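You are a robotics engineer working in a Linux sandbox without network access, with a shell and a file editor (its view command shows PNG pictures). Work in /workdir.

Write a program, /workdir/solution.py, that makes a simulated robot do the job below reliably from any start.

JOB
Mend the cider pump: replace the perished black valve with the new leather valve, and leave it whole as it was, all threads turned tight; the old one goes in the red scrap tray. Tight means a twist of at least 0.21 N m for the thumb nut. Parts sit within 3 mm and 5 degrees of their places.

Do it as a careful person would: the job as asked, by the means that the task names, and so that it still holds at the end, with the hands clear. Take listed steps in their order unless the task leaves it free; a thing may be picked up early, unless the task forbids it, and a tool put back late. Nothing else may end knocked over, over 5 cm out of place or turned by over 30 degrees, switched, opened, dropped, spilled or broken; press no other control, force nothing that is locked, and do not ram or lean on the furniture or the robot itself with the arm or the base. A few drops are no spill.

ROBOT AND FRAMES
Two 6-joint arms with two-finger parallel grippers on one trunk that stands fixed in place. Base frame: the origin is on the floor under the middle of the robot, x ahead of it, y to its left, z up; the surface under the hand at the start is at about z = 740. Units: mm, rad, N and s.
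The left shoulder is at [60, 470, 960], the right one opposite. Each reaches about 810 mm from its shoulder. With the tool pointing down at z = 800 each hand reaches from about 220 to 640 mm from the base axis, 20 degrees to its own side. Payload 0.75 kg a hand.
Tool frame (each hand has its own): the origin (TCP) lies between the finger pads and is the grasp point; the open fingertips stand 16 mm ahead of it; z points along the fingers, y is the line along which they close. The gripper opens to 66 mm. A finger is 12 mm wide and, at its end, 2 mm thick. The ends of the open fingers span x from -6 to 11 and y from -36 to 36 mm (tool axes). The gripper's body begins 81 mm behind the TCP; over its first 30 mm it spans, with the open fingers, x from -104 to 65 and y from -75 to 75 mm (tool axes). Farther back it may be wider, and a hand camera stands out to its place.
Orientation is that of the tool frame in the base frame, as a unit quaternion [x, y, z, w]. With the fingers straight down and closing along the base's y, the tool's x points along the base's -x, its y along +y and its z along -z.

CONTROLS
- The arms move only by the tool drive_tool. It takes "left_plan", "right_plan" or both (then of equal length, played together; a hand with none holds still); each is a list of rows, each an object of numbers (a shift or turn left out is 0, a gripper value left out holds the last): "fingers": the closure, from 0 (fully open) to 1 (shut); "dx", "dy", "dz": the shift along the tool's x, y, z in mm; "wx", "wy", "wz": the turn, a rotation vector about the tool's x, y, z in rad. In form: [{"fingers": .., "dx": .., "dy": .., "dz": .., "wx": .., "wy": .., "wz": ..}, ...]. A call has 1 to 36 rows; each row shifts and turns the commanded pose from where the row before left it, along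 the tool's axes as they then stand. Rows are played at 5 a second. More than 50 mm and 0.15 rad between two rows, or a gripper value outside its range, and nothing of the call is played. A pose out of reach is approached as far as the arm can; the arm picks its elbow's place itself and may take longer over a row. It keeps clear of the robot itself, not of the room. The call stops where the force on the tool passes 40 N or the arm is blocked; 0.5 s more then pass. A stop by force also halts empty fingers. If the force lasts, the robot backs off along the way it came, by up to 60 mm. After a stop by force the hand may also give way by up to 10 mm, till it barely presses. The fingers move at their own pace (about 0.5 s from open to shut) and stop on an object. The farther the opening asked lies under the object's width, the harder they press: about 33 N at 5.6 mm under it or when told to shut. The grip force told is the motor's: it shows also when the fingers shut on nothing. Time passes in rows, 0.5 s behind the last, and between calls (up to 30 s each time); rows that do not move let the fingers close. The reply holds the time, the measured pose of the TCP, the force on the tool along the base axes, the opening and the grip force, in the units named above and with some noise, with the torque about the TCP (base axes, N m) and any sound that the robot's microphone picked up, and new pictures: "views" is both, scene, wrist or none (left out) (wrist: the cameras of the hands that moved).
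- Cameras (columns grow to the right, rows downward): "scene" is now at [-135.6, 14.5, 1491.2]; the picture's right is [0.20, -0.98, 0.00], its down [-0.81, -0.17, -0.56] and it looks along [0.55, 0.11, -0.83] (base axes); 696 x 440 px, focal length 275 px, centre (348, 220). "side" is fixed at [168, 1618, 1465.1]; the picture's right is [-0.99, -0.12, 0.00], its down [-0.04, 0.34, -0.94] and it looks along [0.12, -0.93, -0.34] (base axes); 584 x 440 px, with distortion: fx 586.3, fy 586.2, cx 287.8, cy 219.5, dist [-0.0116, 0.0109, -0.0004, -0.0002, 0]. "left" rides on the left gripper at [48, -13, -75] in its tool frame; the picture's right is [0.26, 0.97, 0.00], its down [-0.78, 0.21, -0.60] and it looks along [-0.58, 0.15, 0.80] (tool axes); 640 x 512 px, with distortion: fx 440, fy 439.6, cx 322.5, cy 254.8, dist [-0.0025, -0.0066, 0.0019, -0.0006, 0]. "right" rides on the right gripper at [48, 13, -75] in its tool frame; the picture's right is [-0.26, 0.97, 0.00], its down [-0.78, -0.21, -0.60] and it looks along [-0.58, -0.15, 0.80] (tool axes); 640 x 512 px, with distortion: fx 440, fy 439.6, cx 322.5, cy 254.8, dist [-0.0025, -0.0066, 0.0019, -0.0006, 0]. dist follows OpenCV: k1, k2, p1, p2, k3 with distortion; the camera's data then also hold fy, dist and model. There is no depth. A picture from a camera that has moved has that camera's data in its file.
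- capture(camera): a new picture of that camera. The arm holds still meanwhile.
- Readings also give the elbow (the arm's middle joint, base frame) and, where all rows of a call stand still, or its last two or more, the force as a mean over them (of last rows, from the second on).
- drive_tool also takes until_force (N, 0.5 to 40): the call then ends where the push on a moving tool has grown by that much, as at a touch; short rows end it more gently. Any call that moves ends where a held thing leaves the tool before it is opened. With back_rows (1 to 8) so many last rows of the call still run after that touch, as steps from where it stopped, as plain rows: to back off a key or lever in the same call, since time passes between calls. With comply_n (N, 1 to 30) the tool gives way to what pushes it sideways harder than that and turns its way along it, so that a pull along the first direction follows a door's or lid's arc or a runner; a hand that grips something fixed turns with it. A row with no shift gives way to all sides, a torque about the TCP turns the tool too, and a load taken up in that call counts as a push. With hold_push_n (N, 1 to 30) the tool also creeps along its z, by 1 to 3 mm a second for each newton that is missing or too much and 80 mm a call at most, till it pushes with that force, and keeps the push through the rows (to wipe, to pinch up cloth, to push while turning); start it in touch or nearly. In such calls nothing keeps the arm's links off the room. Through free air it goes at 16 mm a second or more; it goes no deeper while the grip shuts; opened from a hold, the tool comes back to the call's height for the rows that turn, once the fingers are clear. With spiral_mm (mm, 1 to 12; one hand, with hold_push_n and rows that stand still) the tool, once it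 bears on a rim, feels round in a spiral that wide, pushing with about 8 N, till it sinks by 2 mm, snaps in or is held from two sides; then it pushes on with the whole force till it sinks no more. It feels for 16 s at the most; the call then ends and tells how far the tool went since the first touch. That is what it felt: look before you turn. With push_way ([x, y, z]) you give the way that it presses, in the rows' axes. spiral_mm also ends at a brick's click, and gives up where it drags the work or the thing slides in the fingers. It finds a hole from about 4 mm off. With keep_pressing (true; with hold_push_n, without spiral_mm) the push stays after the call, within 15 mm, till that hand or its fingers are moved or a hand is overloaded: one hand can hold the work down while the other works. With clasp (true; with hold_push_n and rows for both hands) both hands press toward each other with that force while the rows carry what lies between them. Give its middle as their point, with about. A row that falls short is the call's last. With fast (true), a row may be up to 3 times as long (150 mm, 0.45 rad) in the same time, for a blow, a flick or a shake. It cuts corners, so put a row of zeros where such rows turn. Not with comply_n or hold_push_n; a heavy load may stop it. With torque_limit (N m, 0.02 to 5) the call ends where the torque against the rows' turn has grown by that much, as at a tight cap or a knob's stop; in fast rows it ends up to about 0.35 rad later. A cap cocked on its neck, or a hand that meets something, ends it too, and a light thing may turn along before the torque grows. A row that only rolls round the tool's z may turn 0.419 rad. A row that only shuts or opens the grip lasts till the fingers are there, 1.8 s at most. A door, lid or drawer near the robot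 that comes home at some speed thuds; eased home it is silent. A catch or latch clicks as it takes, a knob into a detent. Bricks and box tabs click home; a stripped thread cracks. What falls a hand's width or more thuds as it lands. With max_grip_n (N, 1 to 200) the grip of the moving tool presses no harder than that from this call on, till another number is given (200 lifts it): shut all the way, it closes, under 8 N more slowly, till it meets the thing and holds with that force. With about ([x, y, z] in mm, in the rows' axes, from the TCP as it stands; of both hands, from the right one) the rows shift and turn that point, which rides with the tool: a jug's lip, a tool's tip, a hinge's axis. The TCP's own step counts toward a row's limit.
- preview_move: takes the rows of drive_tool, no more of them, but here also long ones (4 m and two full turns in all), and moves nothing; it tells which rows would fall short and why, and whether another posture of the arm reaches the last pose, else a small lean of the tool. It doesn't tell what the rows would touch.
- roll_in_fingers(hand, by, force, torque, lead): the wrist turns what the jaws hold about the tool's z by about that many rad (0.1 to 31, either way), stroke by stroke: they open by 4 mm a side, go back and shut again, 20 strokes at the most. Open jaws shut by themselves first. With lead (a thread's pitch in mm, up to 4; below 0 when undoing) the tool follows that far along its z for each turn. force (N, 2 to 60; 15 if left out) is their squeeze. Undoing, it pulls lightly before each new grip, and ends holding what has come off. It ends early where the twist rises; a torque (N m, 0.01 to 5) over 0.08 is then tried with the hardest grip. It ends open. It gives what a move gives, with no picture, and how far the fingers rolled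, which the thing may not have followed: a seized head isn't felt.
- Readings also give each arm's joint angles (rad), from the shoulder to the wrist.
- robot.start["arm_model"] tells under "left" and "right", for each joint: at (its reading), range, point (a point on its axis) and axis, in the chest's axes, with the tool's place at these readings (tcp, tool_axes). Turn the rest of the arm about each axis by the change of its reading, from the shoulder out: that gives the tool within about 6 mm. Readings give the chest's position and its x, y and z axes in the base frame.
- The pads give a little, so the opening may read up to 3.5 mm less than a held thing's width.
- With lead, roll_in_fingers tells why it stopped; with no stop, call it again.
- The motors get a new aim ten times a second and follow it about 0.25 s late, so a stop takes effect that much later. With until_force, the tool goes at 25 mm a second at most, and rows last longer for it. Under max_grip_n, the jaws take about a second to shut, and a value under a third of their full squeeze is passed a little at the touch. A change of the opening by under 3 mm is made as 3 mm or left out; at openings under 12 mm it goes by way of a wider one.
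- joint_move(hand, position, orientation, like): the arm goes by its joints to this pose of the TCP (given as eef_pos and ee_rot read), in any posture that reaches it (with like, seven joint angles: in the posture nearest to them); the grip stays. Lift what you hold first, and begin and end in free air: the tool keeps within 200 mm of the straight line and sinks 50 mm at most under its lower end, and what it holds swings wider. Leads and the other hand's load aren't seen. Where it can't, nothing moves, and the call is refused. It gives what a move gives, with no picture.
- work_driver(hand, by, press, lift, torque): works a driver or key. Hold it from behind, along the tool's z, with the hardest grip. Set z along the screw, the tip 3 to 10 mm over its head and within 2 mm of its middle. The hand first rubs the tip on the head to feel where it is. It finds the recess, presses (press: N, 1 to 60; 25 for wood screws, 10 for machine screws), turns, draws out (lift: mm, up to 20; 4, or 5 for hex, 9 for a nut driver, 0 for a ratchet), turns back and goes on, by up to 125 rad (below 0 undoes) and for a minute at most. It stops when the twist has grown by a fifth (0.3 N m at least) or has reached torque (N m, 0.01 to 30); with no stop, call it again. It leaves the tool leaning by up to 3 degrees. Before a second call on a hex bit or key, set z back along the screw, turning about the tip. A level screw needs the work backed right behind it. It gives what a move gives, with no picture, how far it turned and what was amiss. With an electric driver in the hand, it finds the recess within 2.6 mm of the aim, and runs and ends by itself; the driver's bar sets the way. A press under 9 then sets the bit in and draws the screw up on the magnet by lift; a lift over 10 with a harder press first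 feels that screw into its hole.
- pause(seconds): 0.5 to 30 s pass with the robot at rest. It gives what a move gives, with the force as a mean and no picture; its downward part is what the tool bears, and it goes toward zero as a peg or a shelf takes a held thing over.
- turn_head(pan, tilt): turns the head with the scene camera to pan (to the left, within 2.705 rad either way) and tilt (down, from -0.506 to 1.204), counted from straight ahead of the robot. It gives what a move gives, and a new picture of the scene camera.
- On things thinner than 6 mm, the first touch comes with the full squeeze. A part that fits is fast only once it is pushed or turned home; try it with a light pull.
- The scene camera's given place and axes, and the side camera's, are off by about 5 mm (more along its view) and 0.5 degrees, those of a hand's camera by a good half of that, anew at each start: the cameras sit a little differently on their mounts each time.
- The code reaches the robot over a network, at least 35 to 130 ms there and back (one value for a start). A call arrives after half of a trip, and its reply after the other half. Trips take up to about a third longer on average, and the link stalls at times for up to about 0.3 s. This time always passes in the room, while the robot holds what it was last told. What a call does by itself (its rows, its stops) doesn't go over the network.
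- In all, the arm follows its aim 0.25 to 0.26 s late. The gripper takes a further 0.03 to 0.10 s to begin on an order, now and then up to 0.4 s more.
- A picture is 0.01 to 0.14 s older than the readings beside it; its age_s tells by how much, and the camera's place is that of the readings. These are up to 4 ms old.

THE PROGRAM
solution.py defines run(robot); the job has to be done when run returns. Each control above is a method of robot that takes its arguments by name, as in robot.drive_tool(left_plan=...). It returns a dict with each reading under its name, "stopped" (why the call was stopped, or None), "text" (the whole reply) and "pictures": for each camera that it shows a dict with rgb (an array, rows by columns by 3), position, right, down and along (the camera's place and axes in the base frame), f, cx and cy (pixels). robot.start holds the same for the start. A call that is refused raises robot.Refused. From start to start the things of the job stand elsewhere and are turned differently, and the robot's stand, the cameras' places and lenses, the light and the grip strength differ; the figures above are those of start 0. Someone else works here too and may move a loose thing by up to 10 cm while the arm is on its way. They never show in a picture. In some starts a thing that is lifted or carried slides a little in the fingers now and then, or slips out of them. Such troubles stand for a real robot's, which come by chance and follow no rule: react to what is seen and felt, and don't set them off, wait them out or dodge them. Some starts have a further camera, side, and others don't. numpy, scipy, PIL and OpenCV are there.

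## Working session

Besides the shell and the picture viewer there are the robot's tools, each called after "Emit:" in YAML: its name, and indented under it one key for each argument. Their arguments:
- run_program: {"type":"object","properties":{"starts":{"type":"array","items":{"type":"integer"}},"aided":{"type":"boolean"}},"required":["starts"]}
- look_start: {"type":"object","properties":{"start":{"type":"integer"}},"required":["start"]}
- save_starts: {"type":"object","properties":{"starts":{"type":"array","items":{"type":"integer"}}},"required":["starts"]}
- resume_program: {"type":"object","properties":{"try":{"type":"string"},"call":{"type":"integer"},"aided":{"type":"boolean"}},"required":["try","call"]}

Start 0 reads:
time: 0.0
left_eef_pos: [269.1, 106.3, 1115.8]
left_ee_rot: [0.002, 1.0, 0.007, -0.004]
left_contact_force: [1.0, 0.2, 0.2]
left_wrist_torque: [0.01, -0.04, 0.0]
left_width: 65.9
left_gripper_force: 0.0
left_joint angles: [1.049, 0.255, 0.0, 1.045, 0.0, 1.857, 1.045]
left_elbow: [127.0, 354.0, 1234.9]
right_eef_pos: [279.4, -71.2, 1083.3]
right_ee_rot: [-0.002, 1.0, -0.007, -0.004]
right_contact_force: [0.0, 0.3, 0.0]
right_wrist_torque: [-0.01, -0.01, 0.01]
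right_width: 65.9
right_gripper_force: 0.1
right_joint angles: [1.068, 0.375, 0.0, 0.976, 0.0, 1.806, 1.063]
right_elbow: [139.9, -324.7, 1217.1]
chest position: [-0.2, -0.1, 960.0]
chest axes: [[1.0, -0.0002, 0.0], [0.0002, 1.0, 0.0], [0.0, 0.0, 1.0]]
head pan, tilt: [0.201, 0.981]
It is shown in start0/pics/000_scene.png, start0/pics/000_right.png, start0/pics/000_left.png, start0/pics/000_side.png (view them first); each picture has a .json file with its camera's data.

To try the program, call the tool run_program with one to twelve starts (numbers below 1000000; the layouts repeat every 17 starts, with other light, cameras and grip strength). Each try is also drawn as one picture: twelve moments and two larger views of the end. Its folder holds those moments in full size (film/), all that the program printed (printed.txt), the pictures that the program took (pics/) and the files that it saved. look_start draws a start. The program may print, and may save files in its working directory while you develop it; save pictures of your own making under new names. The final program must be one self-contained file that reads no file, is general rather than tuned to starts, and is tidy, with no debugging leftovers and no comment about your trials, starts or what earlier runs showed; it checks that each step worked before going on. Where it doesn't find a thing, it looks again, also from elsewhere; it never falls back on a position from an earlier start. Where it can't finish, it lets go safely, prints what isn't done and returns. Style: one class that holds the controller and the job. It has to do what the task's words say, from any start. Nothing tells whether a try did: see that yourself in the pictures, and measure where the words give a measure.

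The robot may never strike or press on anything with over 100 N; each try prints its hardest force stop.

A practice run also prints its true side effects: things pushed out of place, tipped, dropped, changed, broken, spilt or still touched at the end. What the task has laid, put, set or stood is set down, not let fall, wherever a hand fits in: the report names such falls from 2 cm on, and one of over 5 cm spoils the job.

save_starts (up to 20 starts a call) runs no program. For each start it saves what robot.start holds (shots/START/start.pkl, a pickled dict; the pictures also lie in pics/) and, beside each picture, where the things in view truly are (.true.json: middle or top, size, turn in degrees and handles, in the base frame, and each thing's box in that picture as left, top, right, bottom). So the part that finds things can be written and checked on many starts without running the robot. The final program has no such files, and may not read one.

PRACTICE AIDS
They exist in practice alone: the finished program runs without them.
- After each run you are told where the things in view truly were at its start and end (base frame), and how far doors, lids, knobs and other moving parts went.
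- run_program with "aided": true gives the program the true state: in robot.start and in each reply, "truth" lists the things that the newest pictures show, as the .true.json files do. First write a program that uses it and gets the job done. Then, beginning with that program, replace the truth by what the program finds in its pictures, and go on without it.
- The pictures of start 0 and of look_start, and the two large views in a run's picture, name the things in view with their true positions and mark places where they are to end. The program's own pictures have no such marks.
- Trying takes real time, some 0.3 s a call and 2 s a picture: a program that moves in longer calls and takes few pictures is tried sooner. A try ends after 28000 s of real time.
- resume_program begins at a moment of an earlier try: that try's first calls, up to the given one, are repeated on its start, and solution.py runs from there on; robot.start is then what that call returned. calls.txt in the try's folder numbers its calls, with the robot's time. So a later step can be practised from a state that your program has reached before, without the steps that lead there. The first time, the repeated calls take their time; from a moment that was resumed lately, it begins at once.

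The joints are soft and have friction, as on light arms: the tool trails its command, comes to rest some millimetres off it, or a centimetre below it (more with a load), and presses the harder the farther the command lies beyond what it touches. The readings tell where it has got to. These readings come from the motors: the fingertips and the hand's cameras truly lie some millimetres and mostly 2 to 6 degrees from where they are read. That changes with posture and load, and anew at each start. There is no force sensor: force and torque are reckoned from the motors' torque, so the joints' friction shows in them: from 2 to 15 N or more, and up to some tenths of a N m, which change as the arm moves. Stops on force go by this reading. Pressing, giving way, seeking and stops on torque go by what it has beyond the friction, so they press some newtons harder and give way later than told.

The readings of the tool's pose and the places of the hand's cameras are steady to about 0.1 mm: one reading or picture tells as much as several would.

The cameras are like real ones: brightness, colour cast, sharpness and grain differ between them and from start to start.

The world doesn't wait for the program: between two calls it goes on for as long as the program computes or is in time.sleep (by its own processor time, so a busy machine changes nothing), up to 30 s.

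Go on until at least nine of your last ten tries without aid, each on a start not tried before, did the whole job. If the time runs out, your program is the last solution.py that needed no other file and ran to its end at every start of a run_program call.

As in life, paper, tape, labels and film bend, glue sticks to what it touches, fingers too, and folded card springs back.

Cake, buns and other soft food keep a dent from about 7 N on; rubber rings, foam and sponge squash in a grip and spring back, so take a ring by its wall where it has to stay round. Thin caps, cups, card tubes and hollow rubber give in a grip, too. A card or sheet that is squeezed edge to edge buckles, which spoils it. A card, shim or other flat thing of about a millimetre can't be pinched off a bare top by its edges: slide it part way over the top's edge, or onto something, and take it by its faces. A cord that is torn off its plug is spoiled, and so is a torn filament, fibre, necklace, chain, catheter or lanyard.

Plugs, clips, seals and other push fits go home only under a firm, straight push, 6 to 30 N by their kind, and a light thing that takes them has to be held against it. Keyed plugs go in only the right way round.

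```bash
cd /workdir; ls -laR . | head -60; cat start0/pics/*.json; nproc; free -g; python3 -c "import cv2, scipy, numpy; print(cv2.__version__, scipy.__version__, numpy.__version__)"; pip list 2>/dev/null
```

```text
.:
total 16
drwxr-xr-x  4 agent agent 4096 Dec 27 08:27 .
drwxr-xr-x 22 root  root  4096 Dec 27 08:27 ..
drwxr-xr-x  2 agent agent 4096 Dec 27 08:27 pics
drwxr-xr-x  3 agent agent 4096 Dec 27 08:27 start0

./pics:
total 8
drwxr-xr-x 2 agent agent 4096 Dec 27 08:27 .
drwxr-xr-x 4 agent agent 4096 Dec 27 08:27 ..

./start0:
total 12
drwxr-xr-x 3 agent agent 4096 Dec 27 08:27 .
drwxr-xr-x 4 agent agent 4096 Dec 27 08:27 ..
drwxr-xr-x 2 agent agent 4096 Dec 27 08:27 pics

./start0/pics:
total 1832
drwxr-xr-x 2 agent agent   4096 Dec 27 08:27 .
drwxr-xr-x 3 agent agent   4096 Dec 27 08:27 ..
-rw-r--r-- 1 agent agent    275 Jan  1  1970 000_left.json
-rw-r--r-- 1 agent agent 456538 Jan  1  1970 000_left.png
-rw-r--r-- 1 agent agent    277 Jan  1  1970 000_right.json
-rw-r--r-- 1 agent agent 477063 Jan  1  1970 000_right.png
-rw-r--r-- 1 agent agent    195 Jan  1  1970 000_scene.json
-rw-r--r-- 1 agent agent 501590 Jan  1  1970 000_scene.png
-rw-r--r-- 1 agent agent    278 Jan  1  1970 000_side.json
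-rw-r--r-- 1 agent agent 409321 Jan  1  1970 000_side.png
{"position": [221.7, 92.1, 1190.4], "right": [-0.2522, 0.9676, 0.0151], "down": [0.7809, 0.1943, 0.5937], "along": [0.5715, 0.1615, -0.8045], "f": 440.0, "cx": 322.5, "cy": 254.8, "fy": 439.6, "dist": [-0.0025, -0.0066, 0.0019, -0.0006, 0], "model": "radial", "age_s": 0.037}{"position": [230.5, -57.6, 1158.0], "right": [0.2524, 0.9675, -0.0148], "down": [0.7807, -0.1946, 0.594], "along": [0.5718, -0.1616, -0.8043], "f": 440.0, "cx": 322.5, "cy": 254.8, "fy": 439.6, "dist": [-0.0025, -0.0066, 0.0019, -0.0006, 0], "model": "radial", "age_s": 0.047}{"position": [-135.6, 14.5, 1491.2], "right": [0.1987, -0.9801, 0.0], "down": [-0.8145, -0.1652, -0.5562], "along": [0.5451, 0.1105, -0.8311], "f": 274.9, "cx": 348.0, "cy": 220.0, "age_s": 0.02}{"position": [168.0, 1618.0, 1465.1], "right": [-0.9923, -0.1241, 0.0], "down": [-0.0426, 0.3407, -0.9392], "along": [0.1166, -0.9319, -0.3434], "f": 586.3, "cx": 287.8, "cy": 219.5, "fy": 586.2, "dist": [-0.0116, 0.0109, -0.0004, -0.0002, 0], "model": "radial", "age_s": 0.053}2
               total        used        free      shared  buff/cache   available
Mem:               3           0           3           0           0           3
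Swap:              0           0           0
4.12.0 1.16.1 2.3.5
```

View /workdir/start0/pics/000_scene.png

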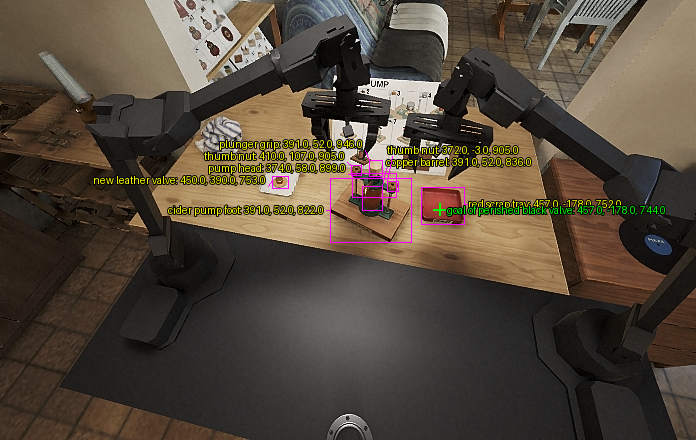

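View /workdir/start0/pics/000_right.png

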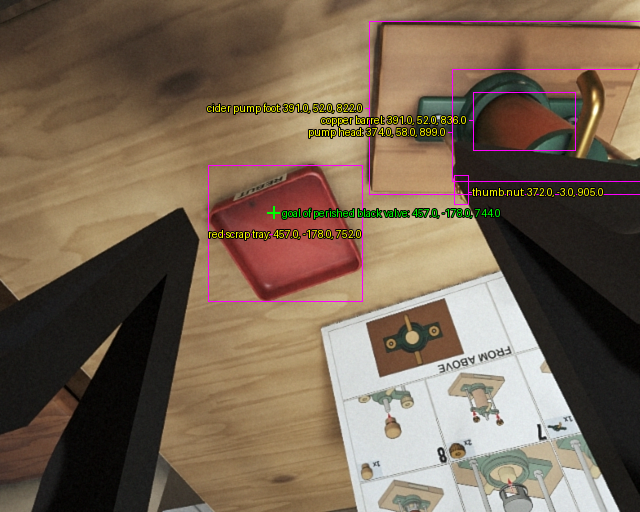

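View /workdir/start0/pics/000_left.png

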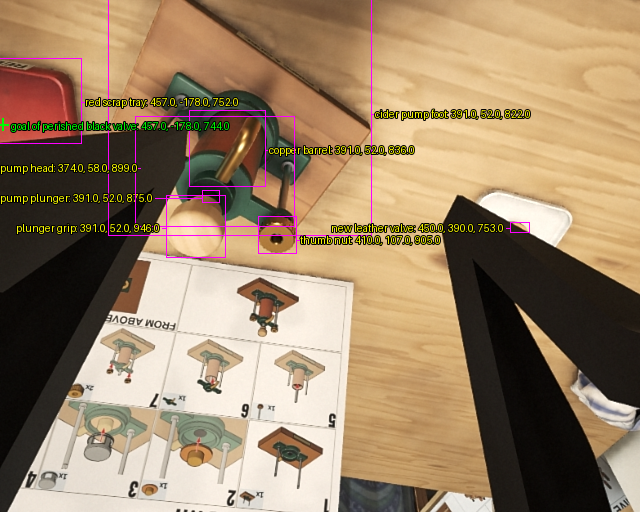

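View /workdir/start0/pics/000_side.png

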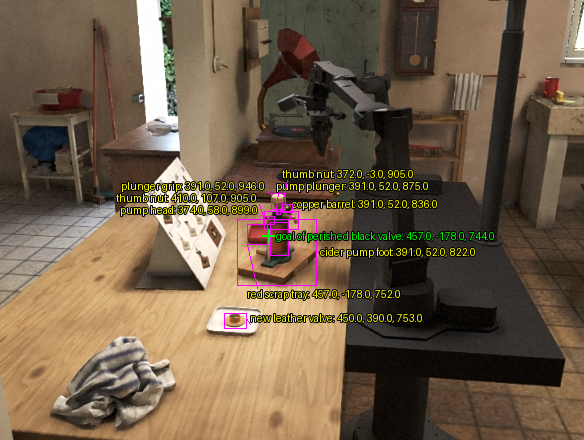

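Emit:
save_starts:
  starts: [0,1,2,3,4,5,6,7,8,9,10,11,12,13,14,15,16]

```text
shots/0: start.pkl, pics/000_scene.true.json, pics/000_right.true.json, pics/000_left.true.json, pics/000_side.true.json
shots/1: start.pkl, pics/000_scene.true.json, pics/000_right.true.json, pics/000_left.true.json, pics/000_side.true.json
shots/2: start.pkl, pics/000_scene.true.json, pics/000_right.true.json, pics/000_left.true.json, pics/000_side.true.json
shots/3: start.pkl, pics/000_scene.true.json, pics/000_right.true.json, pics/000_left.true.json, pics/000_side.true.json
shots/4: start.pkl, pics/000_scene.true.json, pics/000_right.true.json, pics/000_left.true.json, pics/000_side.true.json
shots/5: start.pkl, pics/000_scene.true.json, pics/000_right.true.json, pics/000_left.true.json, pics/000_side.true.json
shots/6: start.pkl, pics/000_scene.true.json, pics/000_right.true.json, pics/000_left.true.json, pics/000_side.true.json
shots/7: start.pkl, pics/000_scene.true.json, pics/000_right.true.json, pics/000_left.true.json, pics/000_side.true.json
shots/8: start.pkl, pics/000_scene.true.json, pics/000_right.true.json, pics/000_left.true.json, pics/000_side.true.json
shots/9: start.pkl, pics/000_scene.true.json, pics/000_right.true.json, pics/000_left.true.json, pics/000_side.true.json
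shots/10: start.pkl, pics/000_scene.true.json, pics/000_right.true.json, pics/000_left.true.json, pics/000_side.true.json
shots/11: start.pkl, pics/000_scene.true.json, pics/000_right.true.json, pics/000_left.true.json, pics/000_side.true.json
shots/12: start.pkl, pics/000_scene.true.json, pics/000_right.true.json, pics/000_left.true.json, pics/000_side.true.json
shots/13: start.pkl, pics/000_scene.true.json, pics/000_right.true.json, pics/000_left.true.json, pics/000_side.true.json
shots/14: start.pkl, pics/000_scene.true.json, pics/000_right.true.json, pics/000_left.true.json, pics/000_side.true.json
shots/15: start.pkl, pics/000_scene.true.json, pics/000_right.true.json, pics/000_left.true.json, pics/000_side.true.json
shots/16: start.pkl, pics/000_scene.true.json, pics/000_right.true.json, pics/000_left.true.json, pics/000_side.true.json
```

```bash
cd /workdir; ls shots/0/pics; cat shots/0/pics/000_scene.true.json; echo; cat shots/0/pics/000_left.true.json; echo; python3 -c "
import pickle
s=pickle.load(open('shots/0/start.pkl','rb'))
for k,v in s.items():
    if k=='pictures':
        for c,p in v.items(): print(c,{a:(b if a!='rgb' else b.shape) for a,b in p.items()})
    else: print(k,v)
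"
```

```text
000_left.json
000_left.png
000_left.true.json
000_right.json
000_right.png
000_right.true.json
000_scene.json
000_scene.png
000_scene.true.json
000_side.json
000_side.png
000_side.true.json
{"time_s": 0.0, "things": [{"name": "cider pump foot", "centre": [391.0, 52.0, 822.0], "size": [220.0, 150.0, 163.0], "yaw": -109.0, "tilt": 0, "foot_top_z": [740.0, 903.0], "box": [330, 178, 411, 242]}, {"name": "new leather valve", "centre": [450.0, 390.0, 753.0], "size": [54.0, 54.0, 18.0], "yaw": -90.0, "tilt": 0, "foot_top_z": [744.0, 762.0], "box": [272, 176, 288, 188]}, {"name": "copper barrel", "centre": [391.0, 52.0, 836.0], "size": [56.0, 56.0, 100.0], "yaw": -109.0, "tilt": 0, "foot_top_z": [786.0, 886.0], "box": [362, 186, 382, 210]}, {"name": "pump plunger", "centre": [391.0, 52.0, 875.0], "size": [47.0, 47.0, 125.0], "yaw": -109.0, "tilt": 0, "foot_top_z": [813.0, 938.0]}, {"name": "pump head", "centre": [374.0, 58.0, 899.0], "size": [140.0, 94.0, 27.0], "yaw": -109.0, "tilt": 0, "foot_top_z": [885.0, 912.0], "box": [352, 173, 396, 197]}, {"name": "thumb nut", "centre": [410.0, 107.0, 905.0], "size": [28.0, 28.0, 18.0], "yaw": -109.0, "tilt": 0, "foot_top_z": [896.0, 914.0], "box": [351, 165, 361, 175]}, {"name": "thumb nut", "centre": [372.0, -3.0, 905.0], "size": [28.0, 28.0, 18.0], "yaw": -109.0, "tilt": 0, "foot_top_z": [896.0, 914.0], "box": [387, 181, 398, 191]}, {"name": "plunger grip", "centre": [391.0, 52.0, 946.0], "size": [36.0, 36.0, 39.0], "yaw": -109.0, "tilt": 0, "foot_top_z": [926.0, 965.0], "box": [369, 160, 382, 176]}, {"name": "red scrap tray", "top": [457.0, -178.0, 744.0], "size": [120.0, 120.0], "yaw": -85.0}, {"name": "red scrap tray", "centre": [457.0, -178.0, 752.0], "size": [130.0, 130.0, 25.0], "yaw": -85.0, "tilt": 0, "foot_top_z":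 [740.0, 765.0], "box": [421, 187, 464, 224]}]}
{"time_s": 0.0, "things": [{"name": "cider pump foot", "centre": [391.0, 52.0, 822.0], "size": [220.0, 150.0, 163.0], "yaw": -109.0, "tilt": 0, "foot_top_z": [740.0, 903.0], "box": [108, -5, 371, 235]}, {"name": "new leather valve", "centre": [450.0, 390.0, 753.0], "size": [54.0, 54.0, 18.0], "yaw": -90.0, "tilt": 0, "foot_top_z": [744.0, 762.0], "box": [510, 222, 529, 232]}, {"name": "copper barrel", "centre": [391.0, 52.0, 836.0], "size": [56.0, 56.0, 100.0], "yaw": -109.0, "tilt": 0, "foot_top_z": [786.0, 886.0], "box": [189, 110, 265, 186]}, {"name": "pump plunger", "centre": [391.0, 52.0, 875.0], "size": [47.0, 47.0, 125.0], "yaw": -109.0, "tilt": 0, "foot_top_z": [813.0, 938.0], "box": [202, 190, 219, 202]}, {"name": "pump head", "centre": [374.0, 58.0, 899.0], "size": [140.0, 94.0, 27.0], "yaw": -109.0, "tilt": 0, "foot_top_z": [885.0, 912.0], "box": [135, 116, 294, 226]}, {"name": "thumb nut", "centre": [410.0, 107.0, 905.0], "size": [28.0, 28.0, 18.0], "yaw": -109.0, "tilt": 0, "foot_top_z": [896.0, 914.0], "box": [258, 216, 296, 253]}, {"name": "thumb nut", "centre": [372.0, -3.0, 905.0], "size": [28.0, 28.0, 18.0], "yaw": -109.0, "tilt": 0, "foot_top_z": [896.0, 914.0]}, {"name": "plunger grip", "centre": [391.0, 52.0, 946.0], "size": [36.0, 36.0, 39.0], "yaw": -109.0, "tilt": 0, "foot_top_z": [926.0, 965.0], "box": [166, 195, 225, 257]}, {"name": "red scrap tray", "top": [457.0, -178.0, 744.0], "size": [120.0, 120.0], "yaw": -85.0}, {"name": "red scrap tray", "centre": [457.0, -178.0, 752.0], "size": [130.0, 130.0, 25.0], "yaw": -85.0, "tilt": 0, "foot_top_z": [740.0, 765.0], "box": [-3, 58, 81, 143]}]}
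stopped None
text time: 0.0
left_eef_pos: [269.1, 106.3, 1115.8]
left_ee_rot: [0.002, 1.0, 0.007, -0.004]
left_contact_force: [1.0, 0.2, 0.2]
left_wrist_torque: [0.01, -0.04, 0.0]
left_width: 65.9
left_gripper_force: 0.0
left_joint angles: [1.049, 0.255, 0.0, 1.045, 0.0, 1.857, 1.045]
left_elbow: [127.0, 354.0, 1234.9]
right_eef_pos: [279.4, -71.2, 1083.3]
right_ee_rot: [-0.002, 1.0, -0.007, -0.004]
right_contact_force: [0.0, 0.3, 0.0]
right_wrist_torque: [-0.01, -0.01, 0.01]
right_width: 65.9
right_gripper_force: 0.1
right_joint angles: [1.068, 0.375, 0.0, 0.976, 0.0, 1.806, 1.063]
right_elbow: [139.9, -324.7, 1217.1]
chest position: [-0.2, -0.1, 960.0]
chest axes: [[1.0, -0.0002, 0.0], [0.0002, 1.0, 0.0], [0.0, 0.0, 1.0]]
head pan, tilt: [0.201, 0.981]
time 0.0
left_eef_pos [269.1, 106.3, 1115.8]
left_ee_rot [0.002, 1.0, 0.007, -0.004]
left_contact_force [1.0, 0.2, 0.2]
left_wrist_torque [0.01, -0.04, 0.0]
left_width 65.9
left_gripper_force 0.0
left_joint angles [1.049, 0.255, 0.0, 1.045, 0.0, 1.857, 1.045]
left_elbow [127.0, 354.0, 1234.9]
right_eef_pos [279.4, -71.2, 1083.3]
right_ee_rot [-0.002, 1.0, -0.007, -0.004]
right_contact_force [0.0, 0.3, 0.0]
right_wrist_torque [-0.01, -0.01, 0.01]
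right_width 65.9
right_gripper_force 0.1
right_joint angles [1.068, 0.375, 0.0, 0.976, 0.0, 1.806, 1.063]
right_elbow [139.9, -324.7, 1217.1]
chest position [-0.2, -0.1, 960.0]
chest axes [[1.0, -0.0002, 0.0], [0.0002, 1.0, 0.0], [0.0, 0.0, 1.0]]
head pan, tilt [0.201, 0.981]
scene {'position': array([-135.6,   14.5, 1491.2]), 'right': array([ 0.1987, -0.9801,  0.    ]), 'down': array([-0.8145, -0.1652, -0.5562]), 'along': array([ 0.5451,  0.1105, -0.8311]), 'f': 274.9, 'cx': 348.0, 'cy': 220.0, 'age_s': 0.02, 'rgb': (440, 696, 3)}
right {'position': array([ 230.5,  -57.6, 1158. ]), 'right': array([ 0.2524,  0.9675, -0.0148]), 'down': array([ 0.7807, -0.1946,  0.594 ]), 'along': array([ 0.5718, -0.1616, -0.8043]), 'f': 440.0, 'cx': 322.5, 'cy': 254.8, 'fy': 439.6, 'dist': array([-0.0025, -0.0066,  0.0019, -0.0006,  0.    ]), 'model': 'radial', 'age_s': 0.047, 'rgb': (512, 640, 3)}
left {'position': array([ 221.7,   92.1, 1190.4]), 'right': array([-0.2522,  0.9676,  0.0151]), 'down': array([0.7809, 0.1943, 0.5937]), 'along': array([ 0.5715,  0.1615, -0.8045]), 'f': 440.0, 'cx': 322.5, 'cy': 254.8, 'fy': 439.6, 'dist': array([-0.0025, -0.0066,  0.0019, -0.0006,  0.    ]), 'model': 'radial', 'age_s': 0.037, 'rgb': (512, 640, 3)}
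side {'position': array([ 168. , 1618. , 1465.1]), 'right': array([-0.9923, -0.1241,  0.    ]), 'down': array([-0.0426,  0.3407, -0.9392]), 'along': array([ 0.1166, -0.9319, -0.3434]), 'f': 586.3, 'cx': 287.8, 'cy': 219.5, 'fy': 586.2, 'dist': array([-0.0116,  0.0109, -0.0004, -0.0002,  0.    ]), 'model': 'radial', 'age_s': 0.053, 'rgb': (440, 584, 3)}
arm_model {'left': {'at': [1.04912, 0.25517, 0.0, 1.0451, -0.00017, 1.8572, 1.04528], 'range': [[-3.05433, 3.05433], [-1.81514, 1.22173], [0.0, 0.0], [0.03491, 3.10669], [-3.05433, 3.05433], [-1.8326, 2.19911], [-3.05433, 3.05433]], 'point': [[60.0, 470.0, -48.0], [60.0, 470.0, 0.0], [60.0, 470.0, 0.0], [126.5, 354.4, 275.2], [222.5, 187.3, 328.7], [270.6, 103.7, 355.4], [269.7, 105.2, 250.7]], 'axis': [[0.0, 0.0, -1.0], [0.8669, 0.4984, 0.0], [0.0, 0.0, 0.0], [0.8669, 0.4984, 0.0], [-0.4803, 0.8354, -0.2671], [0.8669, 0.4984, 0.0002], [0.0079, -0.014, 0.9999]], 'slides': [False, False, False, False, False, False, False], 'tcp': [269.1, 106.5, 155.7], 'tool_axes': [[-1.0, 0.0029, 0.0071], [0.003, 0.9999, 0.014], [-0.0071, 0.014, -0.9999]]}, 'right': {'at': [1.06814, 0.37472, 0.0, 0.97529, 0.0, 1.80659, 1.06273], 'range': [[-3.05433, 3.05433], [-1.81514, 1.22173], [0.0, 0.0], [0.03491, 3.10669], [-3.05433, 3.05433], [-1.8326, 2.19911], [-3.05433, 3.05433]], 'point': [[60.0, -470.0, -48.1], [60.0, -470.0, 0.0], [60.0, -470.0, 0.0], [139.6, -325.2, 257.4], [233.6, -154.2, 301.2], [280.6, -68.7, 323.1], [279.9, -70.1, 218.3]], 'axis': [[0.0, 0.0, 1.0], [-0.8763, 0.4818, 0.0], [0.0, 0.0, 0.0], [-0.8763, 0.4818, 0.0], [0.4701, 0.855, 0.2189], [-0.8763, 0.4818, 0.0], [-0.0073, -0.0132, -0.9999]], 'slides': [False, False, False, False, False, False, False], 'tcp': [279.3, -71.3, 123.3], 'tool_axes': [[-1.0, -0.0045, 0.0066], [-0.0046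, 0.9999, -0.0132], [-0.0065, -0.0132, -0.9999]]}}
```

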